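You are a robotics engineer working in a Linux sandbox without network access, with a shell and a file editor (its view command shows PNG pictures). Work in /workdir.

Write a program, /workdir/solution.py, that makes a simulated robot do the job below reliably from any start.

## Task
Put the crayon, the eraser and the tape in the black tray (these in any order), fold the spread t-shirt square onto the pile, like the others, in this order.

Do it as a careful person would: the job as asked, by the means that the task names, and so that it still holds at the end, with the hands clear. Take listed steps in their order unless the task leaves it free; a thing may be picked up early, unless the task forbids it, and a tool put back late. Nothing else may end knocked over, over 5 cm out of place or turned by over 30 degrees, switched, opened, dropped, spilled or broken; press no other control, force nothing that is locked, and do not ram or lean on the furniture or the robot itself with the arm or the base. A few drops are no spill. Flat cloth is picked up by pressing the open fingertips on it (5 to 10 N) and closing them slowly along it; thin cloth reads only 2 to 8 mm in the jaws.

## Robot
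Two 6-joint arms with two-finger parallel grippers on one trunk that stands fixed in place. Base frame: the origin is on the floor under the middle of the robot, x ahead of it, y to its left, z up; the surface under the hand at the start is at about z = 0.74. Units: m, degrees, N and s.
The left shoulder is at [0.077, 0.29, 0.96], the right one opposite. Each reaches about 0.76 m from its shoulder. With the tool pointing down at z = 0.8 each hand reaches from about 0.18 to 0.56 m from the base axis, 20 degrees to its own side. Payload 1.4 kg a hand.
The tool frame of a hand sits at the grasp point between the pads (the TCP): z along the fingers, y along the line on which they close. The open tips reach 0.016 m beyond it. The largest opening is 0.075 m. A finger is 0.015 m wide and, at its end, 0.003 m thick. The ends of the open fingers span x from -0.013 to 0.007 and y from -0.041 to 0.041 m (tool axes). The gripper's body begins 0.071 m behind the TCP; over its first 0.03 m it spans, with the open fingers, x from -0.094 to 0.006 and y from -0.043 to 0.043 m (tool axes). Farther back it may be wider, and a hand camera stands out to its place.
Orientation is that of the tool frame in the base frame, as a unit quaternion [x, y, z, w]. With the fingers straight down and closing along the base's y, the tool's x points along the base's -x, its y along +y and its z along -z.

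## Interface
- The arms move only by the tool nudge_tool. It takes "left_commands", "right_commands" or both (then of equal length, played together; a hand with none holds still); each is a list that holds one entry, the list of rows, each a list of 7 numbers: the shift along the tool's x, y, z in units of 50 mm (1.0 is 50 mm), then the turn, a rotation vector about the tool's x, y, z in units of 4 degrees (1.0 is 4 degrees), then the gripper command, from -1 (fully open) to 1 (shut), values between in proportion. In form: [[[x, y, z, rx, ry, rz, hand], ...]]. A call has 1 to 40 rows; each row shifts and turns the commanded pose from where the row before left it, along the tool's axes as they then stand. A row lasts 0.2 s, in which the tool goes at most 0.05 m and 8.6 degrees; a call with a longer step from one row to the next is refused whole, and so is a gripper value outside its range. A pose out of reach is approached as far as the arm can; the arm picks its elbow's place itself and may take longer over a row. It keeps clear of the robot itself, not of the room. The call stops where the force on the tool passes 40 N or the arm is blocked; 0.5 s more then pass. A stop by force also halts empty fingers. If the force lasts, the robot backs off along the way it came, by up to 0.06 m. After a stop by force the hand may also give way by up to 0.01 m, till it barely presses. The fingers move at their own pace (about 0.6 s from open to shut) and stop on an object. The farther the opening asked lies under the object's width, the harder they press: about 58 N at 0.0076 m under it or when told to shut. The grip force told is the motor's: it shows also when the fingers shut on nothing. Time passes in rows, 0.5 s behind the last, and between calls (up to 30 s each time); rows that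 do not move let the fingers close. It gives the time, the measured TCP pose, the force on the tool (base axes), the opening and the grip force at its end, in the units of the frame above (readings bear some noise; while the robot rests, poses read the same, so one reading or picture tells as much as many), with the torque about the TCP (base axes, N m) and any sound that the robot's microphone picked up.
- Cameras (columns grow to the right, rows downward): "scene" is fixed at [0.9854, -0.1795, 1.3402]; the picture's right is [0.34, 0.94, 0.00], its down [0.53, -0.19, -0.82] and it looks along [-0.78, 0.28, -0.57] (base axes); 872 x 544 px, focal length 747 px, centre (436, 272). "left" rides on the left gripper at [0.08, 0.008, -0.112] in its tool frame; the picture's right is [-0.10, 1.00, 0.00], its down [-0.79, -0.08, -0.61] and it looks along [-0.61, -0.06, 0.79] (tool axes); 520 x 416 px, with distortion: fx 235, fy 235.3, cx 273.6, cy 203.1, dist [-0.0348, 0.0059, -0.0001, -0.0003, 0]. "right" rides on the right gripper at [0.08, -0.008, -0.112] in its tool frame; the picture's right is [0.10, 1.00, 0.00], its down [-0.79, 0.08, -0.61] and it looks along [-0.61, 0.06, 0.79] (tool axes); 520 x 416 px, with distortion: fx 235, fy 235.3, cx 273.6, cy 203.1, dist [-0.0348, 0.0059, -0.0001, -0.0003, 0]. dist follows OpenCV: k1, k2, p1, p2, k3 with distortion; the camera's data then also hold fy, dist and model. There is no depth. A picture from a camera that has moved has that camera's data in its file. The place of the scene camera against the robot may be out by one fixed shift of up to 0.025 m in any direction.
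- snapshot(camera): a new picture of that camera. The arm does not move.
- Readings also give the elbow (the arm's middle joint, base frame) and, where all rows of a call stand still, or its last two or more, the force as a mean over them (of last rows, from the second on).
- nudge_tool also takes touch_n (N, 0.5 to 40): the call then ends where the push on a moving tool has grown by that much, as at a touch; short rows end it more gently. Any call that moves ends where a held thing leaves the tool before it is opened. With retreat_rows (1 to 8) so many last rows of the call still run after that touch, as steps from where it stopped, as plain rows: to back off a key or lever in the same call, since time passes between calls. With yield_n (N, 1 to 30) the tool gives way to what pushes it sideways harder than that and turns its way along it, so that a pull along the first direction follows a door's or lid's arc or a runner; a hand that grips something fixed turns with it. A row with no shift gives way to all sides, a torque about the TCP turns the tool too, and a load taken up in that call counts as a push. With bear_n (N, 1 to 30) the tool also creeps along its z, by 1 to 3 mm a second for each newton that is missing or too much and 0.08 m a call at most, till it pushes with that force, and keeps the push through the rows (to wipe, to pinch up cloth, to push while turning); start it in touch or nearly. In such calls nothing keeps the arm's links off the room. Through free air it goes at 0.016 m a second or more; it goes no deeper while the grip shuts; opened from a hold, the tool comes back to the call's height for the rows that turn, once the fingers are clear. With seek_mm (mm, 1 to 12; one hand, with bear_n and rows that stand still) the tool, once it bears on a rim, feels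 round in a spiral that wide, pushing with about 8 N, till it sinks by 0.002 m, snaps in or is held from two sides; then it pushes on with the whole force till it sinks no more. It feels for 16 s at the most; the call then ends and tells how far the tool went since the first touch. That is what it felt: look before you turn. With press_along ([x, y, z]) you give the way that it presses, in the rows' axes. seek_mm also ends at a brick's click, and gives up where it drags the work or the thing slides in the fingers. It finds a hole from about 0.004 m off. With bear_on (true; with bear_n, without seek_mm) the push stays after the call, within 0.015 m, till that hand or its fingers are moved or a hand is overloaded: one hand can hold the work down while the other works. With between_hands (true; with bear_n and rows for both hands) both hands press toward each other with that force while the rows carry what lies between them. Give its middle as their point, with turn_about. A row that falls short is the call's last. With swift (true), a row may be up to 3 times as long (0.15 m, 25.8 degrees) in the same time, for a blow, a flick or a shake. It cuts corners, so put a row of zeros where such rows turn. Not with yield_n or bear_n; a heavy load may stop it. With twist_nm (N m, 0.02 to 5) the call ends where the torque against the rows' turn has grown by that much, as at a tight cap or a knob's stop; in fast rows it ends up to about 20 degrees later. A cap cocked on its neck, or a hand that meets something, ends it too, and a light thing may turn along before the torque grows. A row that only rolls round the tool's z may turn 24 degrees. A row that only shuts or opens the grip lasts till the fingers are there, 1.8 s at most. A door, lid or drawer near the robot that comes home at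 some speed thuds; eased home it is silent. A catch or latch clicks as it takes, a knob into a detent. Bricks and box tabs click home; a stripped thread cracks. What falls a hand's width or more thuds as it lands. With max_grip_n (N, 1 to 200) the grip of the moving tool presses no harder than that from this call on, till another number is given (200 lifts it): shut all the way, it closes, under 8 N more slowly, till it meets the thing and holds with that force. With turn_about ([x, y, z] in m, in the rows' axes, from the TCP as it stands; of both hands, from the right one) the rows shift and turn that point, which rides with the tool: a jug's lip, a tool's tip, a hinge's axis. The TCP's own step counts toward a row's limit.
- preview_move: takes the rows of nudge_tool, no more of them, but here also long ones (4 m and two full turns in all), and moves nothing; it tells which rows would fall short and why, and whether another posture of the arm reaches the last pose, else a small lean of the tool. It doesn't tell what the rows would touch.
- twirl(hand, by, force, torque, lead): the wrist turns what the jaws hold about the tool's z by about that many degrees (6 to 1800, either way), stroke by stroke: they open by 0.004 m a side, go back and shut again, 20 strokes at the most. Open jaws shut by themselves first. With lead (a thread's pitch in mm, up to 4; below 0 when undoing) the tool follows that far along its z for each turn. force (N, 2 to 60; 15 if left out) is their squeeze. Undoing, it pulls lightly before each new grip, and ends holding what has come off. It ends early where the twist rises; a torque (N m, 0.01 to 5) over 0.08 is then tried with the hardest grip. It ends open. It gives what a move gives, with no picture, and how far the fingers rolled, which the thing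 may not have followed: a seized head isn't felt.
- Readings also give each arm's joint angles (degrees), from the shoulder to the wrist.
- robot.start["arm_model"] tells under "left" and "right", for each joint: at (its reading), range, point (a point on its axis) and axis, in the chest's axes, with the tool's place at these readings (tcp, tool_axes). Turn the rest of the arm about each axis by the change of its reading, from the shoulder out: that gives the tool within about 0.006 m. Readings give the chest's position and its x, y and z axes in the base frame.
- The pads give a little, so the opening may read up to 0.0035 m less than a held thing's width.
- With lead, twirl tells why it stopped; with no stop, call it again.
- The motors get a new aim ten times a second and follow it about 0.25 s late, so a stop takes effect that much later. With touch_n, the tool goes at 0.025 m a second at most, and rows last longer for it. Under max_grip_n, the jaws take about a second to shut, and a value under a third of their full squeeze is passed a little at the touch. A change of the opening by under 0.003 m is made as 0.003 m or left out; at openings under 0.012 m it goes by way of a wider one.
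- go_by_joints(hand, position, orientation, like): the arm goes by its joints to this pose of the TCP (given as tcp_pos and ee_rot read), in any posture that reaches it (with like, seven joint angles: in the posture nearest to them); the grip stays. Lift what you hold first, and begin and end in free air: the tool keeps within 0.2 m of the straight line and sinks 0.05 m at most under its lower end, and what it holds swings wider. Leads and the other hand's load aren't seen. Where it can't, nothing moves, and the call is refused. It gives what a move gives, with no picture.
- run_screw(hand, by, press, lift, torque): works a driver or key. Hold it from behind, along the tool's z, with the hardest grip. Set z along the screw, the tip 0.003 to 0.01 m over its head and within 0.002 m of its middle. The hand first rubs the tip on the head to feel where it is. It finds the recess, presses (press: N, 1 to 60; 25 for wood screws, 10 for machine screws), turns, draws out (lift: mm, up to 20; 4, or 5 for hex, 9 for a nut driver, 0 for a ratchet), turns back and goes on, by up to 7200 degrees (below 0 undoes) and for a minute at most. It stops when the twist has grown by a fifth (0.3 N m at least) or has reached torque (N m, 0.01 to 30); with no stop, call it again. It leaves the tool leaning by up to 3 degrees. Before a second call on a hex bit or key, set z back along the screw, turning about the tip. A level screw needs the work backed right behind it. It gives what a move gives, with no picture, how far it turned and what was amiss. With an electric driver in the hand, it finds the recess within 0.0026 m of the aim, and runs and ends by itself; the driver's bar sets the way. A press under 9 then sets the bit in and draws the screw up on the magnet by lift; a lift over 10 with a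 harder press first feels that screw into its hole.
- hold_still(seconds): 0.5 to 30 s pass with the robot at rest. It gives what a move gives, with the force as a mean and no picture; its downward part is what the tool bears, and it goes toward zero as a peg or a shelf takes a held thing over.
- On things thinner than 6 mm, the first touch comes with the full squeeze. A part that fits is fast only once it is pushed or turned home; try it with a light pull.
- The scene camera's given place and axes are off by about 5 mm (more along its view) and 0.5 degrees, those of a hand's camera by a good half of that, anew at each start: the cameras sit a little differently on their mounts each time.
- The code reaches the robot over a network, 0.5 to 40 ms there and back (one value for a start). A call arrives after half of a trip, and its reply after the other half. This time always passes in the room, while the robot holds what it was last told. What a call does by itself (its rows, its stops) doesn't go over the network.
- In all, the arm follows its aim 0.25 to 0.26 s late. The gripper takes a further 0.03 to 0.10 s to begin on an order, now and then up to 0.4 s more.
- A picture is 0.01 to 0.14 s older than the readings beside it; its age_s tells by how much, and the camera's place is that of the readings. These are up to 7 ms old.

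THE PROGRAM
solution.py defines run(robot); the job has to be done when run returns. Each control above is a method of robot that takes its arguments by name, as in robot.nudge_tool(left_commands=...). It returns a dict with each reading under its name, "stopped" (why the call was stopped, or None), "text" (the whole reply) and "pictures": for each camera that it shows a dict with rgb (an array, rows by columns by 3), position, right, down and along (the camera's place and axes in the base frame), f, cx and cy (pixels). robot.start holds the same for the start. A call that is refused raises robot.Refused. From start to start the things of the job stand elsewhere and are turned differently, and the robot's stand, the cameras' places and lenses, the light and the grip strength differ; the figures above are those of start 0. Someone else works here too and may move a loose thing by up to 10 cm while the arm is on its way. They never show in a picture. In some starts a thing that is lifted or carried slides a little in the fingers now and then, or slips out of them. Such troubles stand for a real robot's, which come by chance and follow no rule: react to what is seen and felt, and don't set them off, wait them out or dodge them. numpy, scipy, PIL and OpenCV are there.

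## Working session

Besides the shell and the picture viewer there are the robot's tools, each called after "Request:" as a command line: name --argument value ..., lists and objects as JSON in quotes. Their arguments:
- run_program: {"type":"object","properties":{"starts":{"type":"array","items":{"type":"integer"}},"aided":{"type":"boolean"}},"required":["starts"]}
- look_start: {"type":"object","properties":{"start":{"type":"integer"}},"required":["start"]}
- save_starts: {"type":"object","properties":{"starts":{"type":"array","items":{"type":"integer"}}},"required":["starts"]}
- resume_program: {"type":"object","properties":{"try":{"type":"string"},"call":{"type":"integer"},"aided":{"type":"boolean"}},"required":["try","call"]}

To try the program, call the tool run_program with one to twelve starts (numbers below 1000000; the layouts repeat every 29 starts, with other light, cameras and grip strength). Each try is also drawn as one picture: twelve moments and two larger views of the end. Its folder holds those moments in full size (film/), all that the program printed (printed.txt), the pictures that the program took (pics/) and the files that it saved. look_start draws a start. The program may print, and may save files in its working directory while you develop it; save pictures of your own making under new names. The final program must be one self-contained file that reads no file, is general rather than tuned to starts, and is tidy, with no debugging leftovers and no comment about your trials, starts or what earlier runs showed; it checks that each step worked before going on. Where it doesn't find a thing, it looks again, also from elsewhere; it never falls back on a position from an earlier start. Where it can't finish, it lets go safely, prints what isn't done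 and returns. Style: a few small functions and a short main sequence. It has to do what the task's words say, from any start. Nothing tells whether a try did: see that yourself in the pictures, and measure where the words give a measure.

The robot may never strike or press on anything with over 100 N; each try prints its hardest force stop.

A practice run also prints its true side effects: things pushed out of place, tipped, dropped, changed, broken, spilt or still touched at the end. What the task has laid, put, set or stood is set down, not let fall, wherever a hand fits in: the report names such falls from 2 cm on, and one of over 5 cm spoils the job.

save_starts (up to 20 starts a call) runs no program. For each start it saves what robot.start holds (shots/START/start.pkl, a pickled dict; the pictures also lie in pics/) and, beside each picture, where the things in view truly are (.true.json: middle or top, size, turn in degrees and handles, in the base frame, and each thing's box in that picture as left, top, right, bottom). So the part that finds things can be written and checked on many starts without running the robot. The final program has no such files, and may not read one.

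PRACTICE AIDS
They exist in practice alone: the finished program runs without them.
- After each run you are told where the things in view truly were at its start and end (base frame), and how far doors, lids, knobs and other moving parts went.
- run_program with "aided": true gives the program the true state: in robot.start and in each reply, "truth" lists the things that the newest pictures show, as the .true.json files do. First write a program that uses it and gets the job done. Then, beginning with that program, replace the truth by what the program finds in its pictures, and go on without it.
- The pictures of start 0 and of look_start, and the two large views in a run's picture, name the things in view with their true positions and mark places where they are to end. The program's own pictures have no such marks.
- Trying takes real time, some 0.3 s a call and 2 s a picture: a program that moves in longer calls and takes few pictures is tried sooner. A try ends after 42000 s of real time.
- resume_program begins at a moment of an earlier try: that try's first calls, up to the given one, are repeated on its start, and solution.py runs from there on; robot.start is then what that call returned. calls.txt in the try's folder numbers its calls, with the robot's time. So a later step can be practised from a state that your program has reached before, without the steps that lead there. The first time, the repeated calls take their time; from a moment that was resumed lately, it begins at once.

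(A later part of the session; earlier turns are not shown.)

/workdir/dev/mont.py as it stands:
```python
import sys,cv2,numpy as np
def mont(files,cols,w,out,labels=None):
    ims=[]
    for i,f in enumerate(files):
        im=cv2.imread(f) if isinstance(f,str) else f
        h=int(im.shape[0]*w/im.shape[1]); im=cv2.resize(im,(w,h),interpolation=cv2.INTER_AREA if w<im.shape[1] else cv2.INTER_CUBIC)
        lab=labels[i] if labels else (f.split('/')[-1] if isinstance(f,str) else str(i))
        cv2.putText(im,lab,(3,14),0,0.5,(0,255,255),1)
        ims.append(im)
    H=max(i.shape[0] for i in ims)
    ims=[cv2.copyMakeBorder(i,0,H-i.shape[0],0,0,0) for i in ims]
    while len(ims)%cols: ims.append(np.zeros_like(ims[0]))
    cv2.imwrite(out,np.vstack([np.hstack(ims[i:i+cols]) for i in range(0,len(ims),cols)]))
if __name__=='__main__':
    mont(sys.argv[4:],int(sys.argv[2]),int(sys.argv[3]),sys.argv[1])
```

```bash
cd /workdir; echo == 19; grep -v "^ t=" runs/015_start19/log.txt | cut -c1-120 | head -6; echo == 1;  grep -A12 -m1 "search crayon.*score=0\.[4-9]" runs/015_start1/log.txt | cut -c1-170; echo == 18; grep -A24 -m1 "search crayon.*score=0\.[4-9]" runs/015_start18/log.txt | cut -c1-170; echo == 3;  grep -v "^ t=" runs/015_start3/log.txt | sed 's/Place(xy=array//g; s/\(score=0\...\)[0-9e-]*/\1/g' | cut -c1-130 | grep -v "^search\|^in tray\|over tray" | head -30; python3 dev/mont.py dev/m1.png 4 400 $(ls runs/015_start19/pics/*left.png | sed -n 2,5p)
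```

```text
== 19
search tray [0.4  0.15] Place(xy=array([0.596, 0.172]), yaw=8.0, score=0.2550805504434034)
search tray [0.56 0.18] Place(xy=array([0.608, 0.25 ]), yaw=176.0, score=0.421223614692688)
search tray [0.26 0.12] Place(xy=array([0.244, 0.12 ]), yaw=168.0, score=0.1551114022731781)
search tray [0.45 0.  ] Place(xy=array([0.542, 0.17 ]), yaw=140.0, score=0.13880067272114005)
search tray [0.45 0.33] Place(xy=array([0.6  , 0.242]), yaw=176.0, score=0.43823364782333374)
search tray [0.72 0.12] Place(xy=array([0.662, 0.222]), yaw=84.0, score=0.31589162256573133)
== 1
search crayon [0.26 0.12] Place(xy=array([0.184, 0.068]), yaw=260.0, score=0.7551138730272651)
 t=73.0 l n=4 tip=[0.1838 0.0679 0.8632] err=[-0.2 -0.1  5.2] F=[0.6, 0.7, 2.0] op=0.0749 gf=0.0 w=205 
 t=76.2 l n=8 tip=[0.4535 0.2385 0.9551] err=[ 0.5  0.5 -3.7] F=[-4.9, 0.3, -2.0] op=0.0749 gf=0.0 w=215 
search tray [0.476 0.238] Place(xy=array([0.474, 0.236]), yaw=0.0, score=0.5030843615531921)
 t=78.5 l n=1 tip=[0.4643 0.2366 0.9348] err=[ 0.8  0.6 -4.9] F=[-7.0, 1.7, -2.3] op=0.0749 gf=0.0 w=223 
over tray Place(xy=array([0.474, 0.238]), yaw=0.0, score=0.5092201047738393)
in tray {'tape': Place(xy=array([0.436, 0.248]), yaw=0.0, score=0.8664945514542404), 'eraser': Place(xy=array([0.508, 0.254]), yaw=5.0, score=0.8874431618888483), 'crayon
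 t=80.8 l n=3 tip=[0.4007 0.1514 0.9591] err=[ 0.7  1.4 -0.9] F=[5.6, -1.2, 2.0] op=0.0749 gf=0.1 w=230 
search crayon [0.4  0.15] Place(xy=array([0.424, 0.224]), yaw=40.0, score=0.013513513840734959)
 t=83.3 l n=3 tip=[0.5105 0.1793 0.9572] err=[-3.7 -0.7  2.1] F=[0.1, 0.4, 1.9] op=0.0749 gf=0.1 w=237 
search crayon [0.56 0.18] Place(xy=array([0.56, 0.18]), yaw=0, score=0)
 t=86.3 l n=6 tip=[0.2612 0.1207 0.9597] err=[ 1.2  0.7 -0.3] F=[2.4, -1.3, 0.6] op=0.0749 gf=0.0 w=246 
search crayon [0.26 0.12] Place(xy=array([0.186, 0.07 ]), yaw=260.0, score=0.7344242067560554)
== 18
search crayon [0.56 0.18] Place(xy=array([0.752, 0.146]), yaw=170.0, score=0.49395727771520614)
 t=75.4 l n=5 tip=[0.6767 0.1449 0.8297] err=[-6.1 -1.1 -3.8] F=[-8.4, 2.7, 0.8] op=0.0749 gf=0.1 w=215 
close Place(xy=array([0.708, 0.12 ]), yaw=85.0, score=0.48296403497442303) None
 t=77.9 l n=2 tip=[0.7273 0.1198 0.8072] err=[19.3 -0.2 27.2] F=[-5.7, 0.5, 16.1] op=0.0532 gf=0.0 w=235 
 t=79.6 l n=6 tip=[0.7159 0.1241 0.7835] err=[-11.4   4.2  27.5] F=[-13.4, 3.2, -3.8] op=0.0502 gf=0.0 w=250 touch_n
   NOTE stops so far: 1, the hardest at 40 N | stopped in row 1 (left hand): the force on the tool passed its limit at 40 N (the readings are from after the stop); the co
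 t=80.3 l n=4 tip=[0.7198 0.1237 0.7896] err=[-7.5  3.9 33.6] F=[-0.5, 0.1, 0.0] op=0.0441 gf=0.0 w=252 touch_n
   NOTE stops so far: 1, the hardest at 40 N | stopped in row 1 (left hand): the force on the tool changed by as much as was asked; the commanded pose now lies on the row
 t=82.9 l n=8 tip=[0.6642 0.129  0.7692] err=[  4.2  -0.6 -20.4] F=[6.6, -0.7, -1.6] op=0.0 gf=8.5 w=259 bear_n,press_along
   NOTE stops so far: 1, the hardest at 40 N
 t=83.9 l n=2 tip=[0.6599 0.1288 0.8164] err=[-4.3 -0.2 -2.9] F=[-4.7, 1.4, -0.2] op=0.0 gf=7.6 w=261 
   NOTE stops so far: 1, the hardest at 40 N
 t=85.6 l n=6 tip=[0.5082 0.2539 0.9562] err=[ 4.6 -0.1 -1.1] F=[-1.1, 0.3, -0.6] op=0.0749 gf=0.0 w=267 
   NOTE stops so far: 1, the hardest at 40 N
search tray [0.538 0.254] Place(xy=array([0.54 , 0.254]), yaw=160.0, score=0.5174039900302887)
 t=88.0 l n=2 tip=[0.5115 0.2602 0.9374] err=[ 2.3  0.8 -0.1] F=[-5.4, 0.1, -1.5] op=0.0749 gf=0.1 w=275 
   NOTE stops so far: 1, the hardest at 40 N
over tray Place(xy=array([0.538, 0.254]), yaw=160.0, score=0.5435091071923573)
in tray {'tape': Place(xy=array([0.506, 0.272]), yaw=0.0, score=0.8625712582418275), 'eraser': Place(xy=array([0.58 , 0.264]), yaw=165.0, score=0.8113820905127666), 'cray
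 t=90.7 l n=4 tip=[0.4023 0.151  0.9586] err=[ 2.3  1.  -1.4] F=[6.1, -1.6, 1.3] op=0.0749 gf=0.1 w=282 
   NOTE stops so far: 1, the hardest at 40 N
search crayon [0.4  0.15] Place(xy=array([0.4 , 0.15]), yaw=0, score=0)
 t=93.2 l n=3 tip=[0.5161 0.1816 0.9538] err=[ 1.9  1.6 -1.4] F=[-5.9, 0.7, -2.2] op=0.0749 gf=0.0 w=290 
   NOTE stops so far: 1, the hardest at 40 N
search crayon [0.56 0.18] Place(xy=array([0.748, 0.146]), yaw=350.0, score=0.5021754171252251)
== 3
close ([0.522, 0.222]), yaw=0.0, score=0.88) Grasp(yaw=345.0, pitch=8, back=0)
close ([0.524, 0.222]), yaw=0.0, score=0.87) Grasp(yaw=345.0, pitch=8, back=0)
tray ([0.604, 0.342]), yaw=2.0, score=0.46)
close ([0.284, 0.264]), yaw=15.0, score=0.92) Grasp(yaw=15.0, pitch=24, back=0)
   NOTE left hand out of reach, approached as far as the arm can: row 4 (row 4: the arm would meet the robot's body; short by 0.00
close ([0.376, 0.258]), yaw=20.0, score=0.93) Grasp(yaw=20.0, pitch=24, back=0)
close ([0.376, 0.258]), yaw=15.0, score=0.93) Grasp(yaw=15.0, pitch=24, back=0)
tray ([0.606, 0.344]), yaw=4.0, score=0.46)
   NOTE stopped in row 5 (left hand): the force on the tool changed by as much as was asked; the commanded pose now lies on the ro
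   NOTE stopped in row 1 (left hand): the force on the tool changed by as much as was asked; the commanded pose now lies on the ro
   NOTE stopped in row 1 (left hand): the force on the tool changed by as much as was asked; the commanded pose now lies on the ro
close ([0.444, 0.25 ]), yaw=295.0, score=0.76) Grasp(yaw=295.0, pitch=22, back=0)
close ([0.486, 0.236]), yaw=215.0, score=0.57) Grasp(yaw=395.0, pitch=22, back=0)
close ([0.442, 0.254]), yaw=295.0, score=0.71) Grasp(yaw=295.0, pitch=22, back=0)
close ([0.484, 0.236]), yaw=225.0, score=0.56) Grasp(yaw=405.0, pitch=22, back=0)
close ([0.444, 0.25 ]), yaw=295.0, score=0.76) Grasp(yaw=295.0, pitch=22, back=0)
close ([0.486, 0.234]), yaw=215.0, score=0.56) Grasp(yaw=395.0, pitch=22, back=0)
close ([0.442, 0.254]), yaw=295.0, score=0.71) Grasp(yaw=295.0, pitch=22, back=0)
close ([0.484, 0.236]), yaw=225.0, score=0.56) Grasp(yaw=405.0, pitch=22, back=0)
close ([0.444, 0.25 ]), yaw=295.0, score=0.79) Grasp(yaw=295.0, pitch=22, back=0)
close ([0.488, 0.234]), yaw=215.0, score=0.56) Grasp(yaw=395.0, pitch=22, back=0)
close ([0.442, 0.254]), yaw=295.0, score=0.70) Grasp(yaw=295.0, pitch=22, back=0)
close ([0.484, 0.236]), yaw=225.0, score=0.53) Grasp(yaw=405.0, pitch=22, back=0)
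close ([0.444, 0.25 ]), yaw=295.0, score=0.78) Grasp(yaw=295.0, pitch=22, back=0)
close ([0.486, 0.234]), yaw=215.0, score=0.57) Grasp(yaw=395.0, pitch=22, back=0)
close ([0.442, 0.254]), yaw=295.0, score=0.71) Grasp(yaw=295.0, pitch=22, back=0)
close ([0.482, 0.236]), yaw=225.0, score=0.54) Grasp(yaw=405.0, pitch=22, back=0)
close ([0.442, 0.25 ]), yaw=300.0, score=0.77) Grasp(yaw=300.0, pitch=22, back=0)
close ([0.446, 0.25 ]), yaw=115.0, score=0.54) Grasp(yaw=295.0, pitch=22, back=0)
tray ([0.608, 0.346]), yaw=2.0, score=0.53)
```

View /workdir/dev/m1.png

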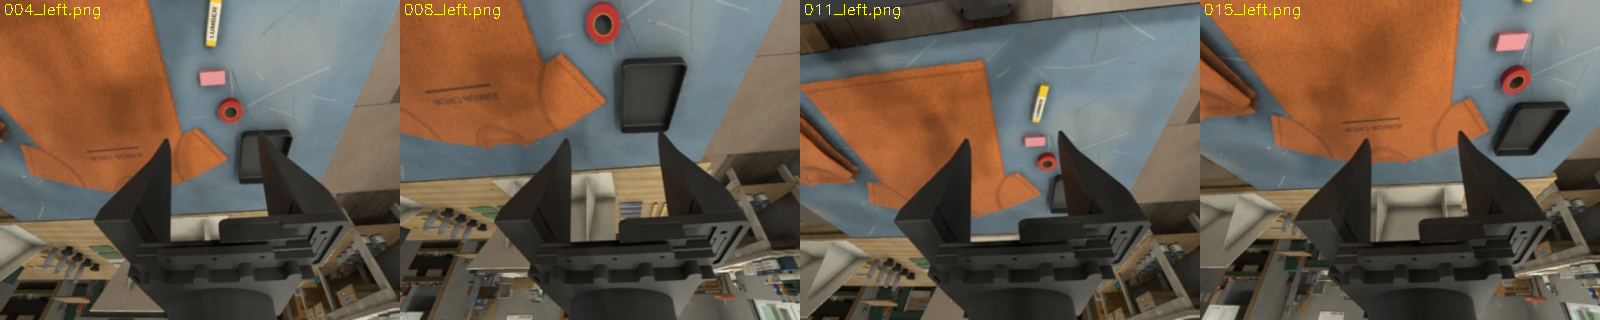

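```bash
cd /workdir; ls; ls src dev; wc -l src/*; cat src/a_core.py
```

```text
dev
pics
runs
shots
solution.py
src
start0
dev:
beam.py
cls.py
col.py
core.py
dbg.py
e1.py
e2.py
e3.py
e4.py
e5.py
e6.py
e7.py
f2.py
fin.py
ids.py
lib0.py
m1.png
m2.png
mock.py
mont.py
o.png
ortho.py
p.png
plan1.py
plan2.py
reach.py
seq.py
t2.py
t3.py
t4.py
t5.py
t6.py
t7.py
t8.py
table.py
top.py
vis.py

src:
a_core.py
b_see.py
c_items.py
y_dev.py
z_beam.py
z_items.py
  193 src/a_core.py
   87 src/b_see.py
  164 src/c_items.py
   15 src/y_dev.py
   27 src/z_beam.py
    8 src/z_items.py
  494 total
"""Puts the crayon, the eraser and the tape in the black tray, then folds the t-shirt onto its pile."""
import re
from collections import namedtuple

import cv2
import numpy as np
from scipy.spatial.transform import Rotation as Rot, Slerp

TABLE = 0.74
TIP = 0.012                                   # from the TCP to the middle of the fingertips
OPEN = 0.075
SHOULDER = {"left": np.array([0.06, 0.30]), "right": np.array([0.06, -0.30])}
BEAM = 0.145                                  # near the table, the hands have to stay ahead of the robot's beam
BOTH = tuple(SHOULDER)
UP = np.array([0.0, 0.0, 1.0])


class Failed(Exception):
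    """A step could not be done."""


# ---------------------------------------------------------------- geometry

def heading(deg):
    return np.array([np.cos(np.radians(deg)), np.sin(np.radians(deg))])


def angle_of(v):
    return np.degrees(np.arctan2(v[1], v[0]))


def wrapped(deg, period=360):
    return (deg + period / 2) % period - period / 2


def turned(xy, deg):
    return np.asarray(xy) @ np.array([heading(deg), heading(deg + 90)])


def at(xy, z):
    return np.array([xy[0], xy[1], z])


def tool(yaw=0.0, pitch=0.0, roll=0.0, spin=0.0):
    """Fingers down. Pitch swings the tips along the yaw's heading, roll to its left; spin is about the fingers."""
    down = Rot.from_quat([0, 1, 0, 0]) * Rot.from_euler("z", spin, degrees=True)
    return Rot.from_euler("ZYX", [yaw, -pitch, roll], degrees=True) * down


def reachable(hand, tip, turns):
    """For each tool orientation: can the arm put its fingertips at tip, with its joints clear of their ends?"""
    axes = turns.as_matrix().reshape(-1, 3, 3)
    x, z = axes[:, :, 0], axes[:, :, 2]
    wrist = tip - (0.1665 + TIP) * z - 0.044 * x
    out = wrist[:, :2] - SHOULDER[hand]
    radius = np.linalg.norm(out, axis=1)
    out = np.c_[out / radius[:, None], np.zeros(len(out))]
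    pitch = np.arctan2((z * out).sum(1), z[:, 2]) % (2 * np.pi)
    r, h = radius - 0.02 - 0.074 * np.sin(pitch), wrist[:, 2] - 0.96 - 0.074 * np.cos(pitch)
    bend = np.arccos(np.clip((r * r + h * h - 0.264 ** 2 - 0.2523 ** 2) / (2 * 0.264 * 0.2523), -1, 1))
    upper = np.arctan2(r, h) - np.arctan2(0.2523 * np.sin(bend), 0.264 + 0.2523 * np.cos(bend))
    wrist_pitch = np.degrees(pitch - upper - bend) - 13.8
    level = np.cos(pitch)[:, None] * out - np.sin(pitch)[:, None] * UP
    wrist_roll = np.degrees(np.arctan2((np.cross(level, x) * z).sum(1), (level * x).sum(1)))
    wrist_yaw = np.degrees(np.arcsin(np.clip((np.cross(UP, out) * z).sum(1), -1, 1)))
    return ((bend > np.radians(14)) & (bend < np.radians(155)) & (np.abs(wrist_pitch) < 84)
            & (np.abs(wrist_yaw) < 80) & (np.abs(wrist_roll) < 114))


def leaned(hand, tip, turn, axis=None, most=90):
    """The orientation, leaned just as far as the arm needs (about the axis, or any level one), or None."""
    if reachable(hand, tip, turn)[0]:
        return turn
    steps = np.arange(-most, most + 1, 1 if axis is not None or most < 30 else 2)
    leans = np.outer(steps, axis) if axis is not None else np.array([[a, b, 0] for a in steps for b in steps])
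    turns = Rot.from_rotvec(leans[np.argsort(np.linalg.norm(leans, axis=1))], degrees=True) * turn
    good = np.flatnonzero(reachable(hand, tip, turns))
    return turns[int(good[0])] if len(good) else None


def facing(hand, point, distance, yaw=0.0):
    """The most upright pose, jaws open, whose fingers point at the point from that distance."""
    for pitch in range(0, 70, 3):
        tip = point - distance * tool(yaw, pitch).apply(UP)
        if reachable(hand, tip, tool(yaw, pitch))[0]:
            return tip, tool(yaw, pitch), OPEN
    return point + distance * UP, tool(yaw), OPEN


def straight_rows(starts, goals, step):
    """As few equal rows as keep every hand's steps short enough, each leaned into the arm's reach."""
    count = 1
    for most in (20,) * 4 + (0,) * 20:
        paths, worst = {}, 0
        for hand, (tip1, turn1, gap1) in goals.items():
            tip0, turn0, gap0 = starts[hand]
            between = Slerp([0, 1], Rot.concatenate([turn0, turn1]))
            rows = [starts[hand]]
            for t in np.arange(1, count + 1) / count:
                tip = tip0 + t * (tip1 - tip0)
                turn = leaned(hand, tip, between(t), most=most) or between(t)
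                worst = max(worst, np.linalg.norm(tip - rows[-1][0]) / step,
                            np.degrees((turn * rows[-1][1].inv()).magnitude()) / 8.3)
                rows.append((tip, turn, gap0 + t * (gap1 - gap0)))
            paths[hand] = rows[1:]
        if worst <= 1:
            return paths
        count = int(np.ceil(count * (worst if count == 1 else min(worst, 1.25))))


# ---------------------------------------------------------------- moving

class Arms:
    """Both arms, steered by the poses of their fingertips in the base frame."""

    def __init__(self, robot):
        self.robot, self.now = robot, robot.start
        self.aim = {hand: self.pose(hand) for hand in BOTH}
        self.gap = {hand: min(OPEN, self.opening(hand)) for hand in BOTH}

    def pose(self, hand):
        turn = Rot.from_quat(self.now[hand + "_ee_rot"])
        return np.array(self.now[hand + "_tcp_pos"]) + TIP * turn.apply(UP), turn

    def tip(self, hand):
        return self.pose(hand)[0]

    def opening(self, hand):
        return self.now[hand + "_opening"]

    def look(self, hand):
        """A smoothed picture from the hand's camera, black where the hand hides the view."""
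        self.now = self.robot.hold_still(seconds=0.5)
        picture = self.robot.snapshot(camera=hand)["pictures"][hand]
        return without_hand(picture, *self.pose(hand), self.opening(hand))

    def play(self, paths, **options):
        """Runs up to 40 rows of (tip, turn, gap) for each hand. Tells how many of them ran, or None after a stop."""
        commands = {}
        for hand, path in paths.items():
            rows = []
            for tip, turn, gap in path[:40]:
                old_tip, old = self.aim[hand]
                shift = old.inv().apply(tip - old_tip - TIP * (turn.apply(UP) - old.apply(UP)))
                twist = (old.inv() * turn).as_rotvec(degrees=True)
                rows.append([*(shift / 0.05).tolist(), *(twist / 4).tolist(), round(1 - 2 * gap / OPEN, 4)])
                self.aim[hand], self.gap[hand] = (tip, turn), gap
            commands[hand + "_commands"] = [rows]
        self.now = self.robot.nudge_tool(**commands, **options)
        trace(self, paths, options)  # DEV
        short = re.search(r"out of reach[^\n]*?row (\d+)", self.now["text"])
        for hand in paths:
            if short or self.now["stopped"]:
                self.aim[hand] = self.pose(hand)
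            elif np.linalg.norm(self.tip(hand) - self.aim[hand][0]) > 0.005:
                self.aim[hand] = (self.tip(hand), self.aim[hand][1])
        return None if self.now["stopped"] else int(short.group(1)) if short else len(rows)

    def move(self, *keys, step=0.045, **options):
        """Goes straight from key to key, each a {hand: (tip, turn) or (tip, turn, gap)}. False after a stop."""
        for _ in range(4):
            last = {hand: (*self.aim[hand], self.gap[hand]) for hand in keys[0]}
            paths = {hand: [] for hand in last}
            for key in keys:
                goals = {hand: (np.array(tip), leaned(hand, np.array(tip), turn) or turn, (*gap, last[hand][2])[0])
                         for hand, (tip, turn, *gap) in key.items()}
                for hand, rows in straight_rows(last, goals, step).items():
                    paths[hand] += rows
                    last[hand] = rows[-1]
            done = self.play(paths, **options)
            if done is None:
                return False
            keys = [dict(zip(paths, rows)) for rows in zip(*paths.values())][done:]
            if not keys:
                break
        return True

    def shift(self, hands, by, **options):
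        return self.move({hand: (self.aim[hand][0] + by, self.aim[hand][1]) for hand in hands}, **options)

    def lower(self, hand, z):
        """Goes down to that height or onto what is there, and tells how far above it the tips are."""
        goal = (at(self.aim[hand][0], z), self.aim[hand][1])
        for _ in range(5):
            before = self.tip(hand)[2]
            if self.move({hand: goal}, step=0.01, touch_n=8) or not z + 0.005 < self.tip(hand)[2] < before - 0.004:
                break
        return self.tip(hand)[2] - z

    def jaws(self, hands, gap, **options):
        self.play({hand: [(*self.aim[hand], gap)] for hand in hands}, **options)
```

```bash
cd /workdir; cat src/b_see.py src/c_items.py src/y_dev.py src/z_items.py
```

```text
# ---------------------------------------------------------------- seeing

CELL = 0.002
Shape = namedtuple("Shape", "outlines z height band colour")
Place = namedtuple("Place", "xy yaw score")


def project(picture, points):
    """Pixel columns and rows of points in the base frame; -1 where they lie out of view."""
    rays = points - picture["position"]
    depth = np.maximum(rays @ picture["along"], 1e-3)
    x, y = rays @ picture["right"] / depth, rays @ picture["down"] / depth
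    r2 = np.minimum(x * x + y * y, 4)
    scale = 1 + picture["dist"][0] * r2 + picture["dist"][1] * r2 * r2
    u, v = picture["f"] * x * scale + picture["cx"], picture["fy"] * y * scale + picture["cy"]
    return np.where(r2 < 4, u, -1).astype("f4"), np.where(r2 < 4, v, -1).astype("f4")


def without_hand(picture, tip, turn, gap):
    rgb = np.maximum(cv2.GaussianBlur(picture["rgb"], (0, 0), 0.8), 1)
    sections = ((0.007, (-0.015, 0.01), (-0.003, 0.007)), (-0.074, (-0.06, 0.012), (-0.004, 0.036)))
    finger = np.array([(x, gap / 2 + y, z) for z, xs, ys in sections for x in xs for y in ys])
    body = np.array([(0.014, y, z) for y in (-0.06, 0.06) for z in (-0.07, -0.085)])
    for part in (finger, finger * [1, -1, 1], body):
        pixels = np.column_stack(project(picture, tip + turn.apply(part))).astype(int)
        cv2.fillConvexPoly(rgb, cv2.convexHull(pixels), 0)
    rgb[pixels[:, 1].min() + 30:] = 0
    return dict(picture, rgb=rgb)


def top_view(picture, middle, yaw, along, across, z):
    """The picture's colours on a level grid: its rows go along the yaw's heading, its columns to the left of it."""
    xy = middle + turned(np.stack(np.meshgrid(along, across, indexing="ij"), -1), yaw)
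    points = np.dstack([xy, np.full(xy.shape[:2], z)])
    return cv2.remap(picture["rgb"], *project(picture, points), cv2.INTER_NEAREST)


def tinted(red_over_green, green_over_blue):
    """A test for the colours whose two log ratios lie within these bounds."""
    def test(rgb):
        r, g, b = np.moveaxis(np.log(rgb + 3.0), -1, 0)
        return ((red_over_green[0] < r - g) & (r - g < red_over_green[1])
                & (green_over_blue[0] < g - b) & (g - b < green_over_blue[1]))
    return test


def dark(rgb):
    light = rgb.sum(-1, dtype=float) + 1
    plain = np.percentile(light[light > 1], 70) if (light > 1).any() else 1
    return np.clip(np.log(plain / light) / 0.6, 0, 1)


def box(length, width, middle=(0, 0)):
    return np.array([[1, 1], [1, -1], [-1, -1], [-1, 1]]) * [length / 2, width / 2] + middle


def fit(picture, shape, near, radius, yaws, window=None, seen=0.7):
    """The place within radius of near where the shape's colour best fills its outline and ends there.

    Only the outline within window of the shape's origin counts, and that share of it has to be in view.
    """
    smear = shape.height * (near - picture["position"][:2]) / (picture["position"][2] - shape.z)
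    size = np.linalg.norm(np.vstack(shape.outlines), axis=1).max() + np.linalg.norm(smear) / 2 + shape.band
    half = int((window or size) / CELL) + 1
    offsets = np.arange(-int(radius / CELL), int(radius / CELL) + 1) * CELL
    axis = np.arange(-half - len(offsets) // 2, half + len(offsets) // 2 + 1) * CELL
    rgb = top_view(picture, near, 0, axis, axis, shape.z)
    visible = rgb.any(-1).astype("f4")
    colour = shape.colour(rgb).astype("f4") * visible
    brush = cv2.getStructuringElement(cv2.MORPH_ELLIPSE, (2 * round(shape.band / CELL) + 1,) * 2)
    best = Place(near, 0, 0)
    for yaw in yaws:
        inside = np.zeros((2 * half + 1,) * 2, "u1")
        for outline in shape.outlines:
            for offset in np.linspace(-smear / 2, smear / 2, 5):
                corners = 16 * ((turned(outline, yaw) + offset)[:, ::-1] / CELL + half)
                cv2.fillPoly(inside, [corners.round().astype("i4")], 1, shift=4)
        score = -0.02 * np.hypot(offsets[:, None], offsets) / radius
        for sign, band in ((1, inside - cv2.erode(inside, brush)), (-1, cv2.dilate(inside, brush) - inside)):
            cover, filled = (cv2.matchTemplate(image, band.astype("f4"), cv2.TM_CCORR) for image in (visible, colour))
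            score += np.where(cover > seen * band.sum(), sign * filled / np.maximum(cover, 1), -1)
        row, column = np.unravel_index(score.argmax(), score.shape)
        if score[row, column] > best.score:
            best = Place(near + offsets[[row, column]], float(yaw), score[row, column])
    return best


# ---------------------------------------------------------------- the small things

Item = namedtuple("Item", "shape yaws length width slot")
Grasp = namedtuple("Grasp", "yaw pitch back")
RING = np.array([0.0235 * heading(deg) for deg in range(0, 360, 15)])
ITEMS = {
    "tape": Item(Shape([RING], TABLE + 0.01, 0.019, 0.008, tinted((0.6, 3), (-0.4, 0.36))),
                 [0], 0.047, 0.047, (-0.04, 0.008)),
    "eraser": Item(Shape([box(0.044, 0.023)], TABLE + 0.009, 0.014, 0.01, tinted((0.22, 0.66), (-0.3, 0.17))),
                   range(0, 180, 5), 0.045, 0.024, (0.03, 0.018)),
    "crayon": Item(Shape([box(0.017, 0.016, (0.029, 0)), box(0.009, 0.016, (-0.033, 0))], TABLE + 0.009, 0.007, 0.008,
                         tinted((-0.1, 0.36), (0.55, 3))), range(0, 360, 5), 0.075, 0.016, (0.024, -0.022)),
}
TRAY = Shape([box(0.156, 0.106)], TABLE + 0.016, 0.022, 0.008, dark)
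TRAY_INSIDE = np.array([0.075, 0.05])
CARRY = TABLE + 0.054                         # the fingertips' height with a thing just clear of the tray's rim
LOOKOUTS = np.array([(0.4, 0.15), (0.56, 0.18), (0.26, 0.12), (0.45, 0), (0.45, 0.33), (0.72, 0.12), (0.3, -0.08)])


def search(arms, hand, name, shape, yaws, lookouts, least, **options):
    """Looks at one spot after another till the hand's camera shows the thing clearly."""
    for xy in lookouts:
        arms.move({hand: facing(hand, at(xy, TABLE), 0.22)})
        picture = arms.look(hand)
        place = fit(picture, shape, xy, 0.2, yaws, **options)
        place = fit(picture, shape, place.xy, 0.02, yaws, **options)
        note("search", name, xy, place)  # DEV
        if place.score > least:
            return place
    raise Failed(f"the {name} was not found")


def slot_in(tray, item):
    yaw = wrapped(tray.yaw, 180)
    return tray.xy + turned(item.slot, yaw), yaw


def lies_in(tray, item, place):
    outline = turned(np.vstack(item.shape.outlines), place.yaw) + place.xy
    return bool((np.abs(turned(outline - tray.xy, -tray.yaw)) < TRAY_INSIDE + 0.005).all())


def clutter(picture, xy, yaw, gap):
    """The share of the ground under the open fingers that is not bare table."""
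    across = np.outer([-1, 1], gap / 2 + np.arange(0, 0.012, CELL)).ravel()
    rgb = top_view(picture, xy, yaw, np.arange(-0.012, 0.013, CELL), across, TABLE + 0.004)
    return 1 - tinted((-1, 0.15), (-1, 0.25))(rgb).mean()


def plan_grasp(picture, item, place, tray):
    """The most upright grasp that also reaches the thing's slot in the tray, or None."""
    slot, slot_yaw = slot_in(tray, item)
    outward = angle_of(place.xy - SHOULDER["left"])
    plans = []
    for yaw in place.yaw + np.arange(0, 360, 15 if len(item.yaws) == 1 else 180):
        if place.xy[0] < BEAM + 0.1 * abs(heading(yaw)[1]):
            continue
        cost = abs(wrapped(yaw - outward)) / 6 + 100 * clutter(picture, place.xy, yaw, item.width + 0.02)
        for back in {0, max(0, (item.length - item.width) / 2 - 0.004)}:
            for pitch in sorted(range(-30, 44, 2), key=abs):
                if all(reachable("left", at(xy - (back - 0.004) * heading(deg), z), tool(deg, pitch))[0]
                       for xy, deg in ((place.xy, yaw), (slot, slot_yaw)) for z in (TABLE + 0.008, CARRY)):
                    plans.append((cost + abs(pitch) + 3 * max(0, pitch - 30) + 600 * back, Grasp(yaw, pitch, back)))
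                    break
    return min(plans)[1] if plans else None


def rake(arms, xy):
    """Puts the shut fingertips on a thing that cannot be gripped where it lies, and slides it to easier reach."""
    way = angle_of(LOOKOUTS[0] - xy)
    turn = leaned("left", at(xy, TABLE + 0.012), tool()) or tool()
    arms.move({"left": (at(xy, TABLE + 0.04), turn, 0)})
    arms.lower("left", TABLE + 0.016)
    arms.shift(["left"], at(0.06 * heading(way), 0), step=0.008, bear_n=3, press_along=turn.inv().apply(-UP).tolist())
    arms.move({"left": (arms.tip("left") + 0.05 * UP, turn)})


def pick_up(arms, item, place, tray):
    """Closes in on the thing by the hand's camera and lifts it. Gives the grasp, or None if the hand is empty."""
    gap, grasp = min(OPEN, item.width + 0.024), None
    pose = facing("left", at(place.xy, TABLE + 0.008), 0.11)
    for _ in range(4):
        arms.move({"left": pose})
        picture = arms.look("left")
        last, place = place, fit(picture, item.shape, place.xy, 0.06, item.yaws)
        if place.score < 0.3:
            return None
        aimed, grasp = grasp, plan_grasp(picture, item, place, tray)
        note("close", place, grasp)  # DEV
        if grasp is None:
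            return rake(arms, place.xy)
        tip, turn = place.xy - grasp.back * heading(grasp.yaw), tool(grasp.yaw, grasp.pitch)
        if aimed and np.linalg.norm(place.xy - last.xy) < 0.012 and abs(wrapped(grasp.yaw - aimed.yaw)) < 20:
            break
        pose = at(tip, TABLE + 0.012) - 0.032 * turn.apply(UP), turn, OPEN
    arms.move({"left": (at(tip, TABLE + 0.036), turn, gap)})
    if np.linalg.norm(arms.tip("left")[:2] - tip) > 0.012:
        return rake(arms, place.xy)
    if arms.lower("left", TABLE + 0.009) < 0.008:
        arms.jaws(["left"], 0, max_grip_n=15)
    if abs(arms.opening("left") - item.width) > 0.007:
        arms.jaws(["left"], gap)
    arms.move({"left": (at(tip, CARRY), turn)}, step=0.025)
    return grasp if abs(arms.opening("left") - item.width) <= 0.007 else None


def set_down(arms, item, tray, grasp):
    """Carries the thing low to the tray, takes a last look at the rim, lowers it till it stands and lets go."""
    def carry(xy, yaw):
        arms.move({"left": (at(xy, CARRY), tool(yaw, grasp.pitch))}, step=0.03)
        return arms.opening("left") > item.width - 0.007

    for _ in range(3):
        yaw = wrapped(tray.yaw, 180)
        if not carry(tray.xy - 0.045 * heading(yaw), yaw):
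            break
        seen = fit(arms.look("left"), TRAY, tray.xy, 0.12, tray.yaw + np.arange(-30, 31, 2), seen=0.4)
        note("tray", seen)  # DEV
        moved = np.linalg.norm(seen.xy - tray.xy) > 0.02
        if seen.score > 0.25:
            tray = seen
        if not moved or seen.score <= 0.25:
            slot, yaw = slot_in(tray, item)
            if not carry(slot - grasp.back * heading(yaw), yaw) or arms.lower("left", TABLE + 0.009) < 0.014:
                break
    if arms.opening("left") > item.width - 0.007:
        arms.lower("left", TABLE + 0.009)
    arms.jaws(["left"], item.width + 0.008)
    arms.shift(["left"], 0.06 * UP, step=0.02)


def find_tray(arms, lookouts):
    """The tray's place, taken from right above it, and the picture that shows it."""
    for _ in range(3):
        tray = search(arms, "left", "tray", TRAY, range(0, 180, 4), lookouts, 0.45)
        arms.move({"left": facing("left", at(tray.xy, TABLE), 0.2, wrapped(tray.yaw, 180) / 2)})
        picture = arms.look("left")
        tray = fit(picture, TRAY, tray.xy, 0.06, tray.yaw + np.arange(-12, 13, 2))
        note("over tray", tray)  # DEV
        if tray.score > 0.4:
            return tray, picture
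    raise Failed("the tray was not found")


def fill_tray(arms):
    """Fetches things till one look at the tray shows all three inside."""
    lookouts = LOOKOUTS
    for _ in range(10):
        tray, picture = find_tray(arms, lookouts)
        lookouts = [tray.xy, *LOOKOUTS]
        places = {name: fit(picture, item.shape, tray.xy, 0.08, item.yaws, seen=0.5) for name, item in ITEMS.items()}
        missing = [name for name, place in places.items()
                   if place.score < 0.3 or not lies_in(tray, ITEMS[name], place)]
        note("in tray", places, missing)  # DEV
        if not missing:
            return tray
        item = ITEMS[missing[0]]
        place = search(arms, "left", missing[0], item.shape, item.yaws, LOOKOUTS, 0.4, seen=0.85)
        grasp = pick_up(arms, item, place, tray)
        if grasp:
            set_down(arms, item, tray, grasp)
    raise Failed(" and ".join(missing) + " could not be put in the tray")


import time, builtins
np.set_printoptions(precision=4, suppress=True, linewidth=220, legacy='1.25')
_LOG = open('log.txt', 'w'); T0 = time.time()
def note(*a): builtins.print(*a, file=_LOG, flush=True)
def trace(arms, paths, options):
    n = arms.now
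    text = ' | '.join(l for l in n['text'].split('\n') if not l.startswith(('t:', 'left_', 'right_', 'chest', 'left joints allow', 'right joints allow')))
    for h in paths:
        p, R = arms.pose(h); c, C = arms.aim[h]
        note(f" t={n['t']:.1f} {h[0]} n={len(paths[h])} tip={p} err={np.round((p-c)*1000,1)} F={n[h+'_ft_force']} op={n[h+'_opening']} gf={n[h+'_grip_force']} w={time.time()-T0:.0f}", ','.join(options))
    if text: note('   NOTE', text[:400])
def truth(arms, tag='', cam='scene'):
    r = arms.robot.snapshot(camera=cam)
    for t in r.get('truth', []):
        if 't-shirt' in t['name']: note('   TRUTH', tag, {k: v for k, v in t.items() if k not in ('box', 'own_corners')})
def run(robot):
    arms = Arms(robot)
    try:
        arms.move({"right": ((0.33, -0.45, 0.97), tool(-20))})
        fill_tray(arms)
    except Failed as e:
        print('FAILED', e)
    print('t', arms.now['t'])
```

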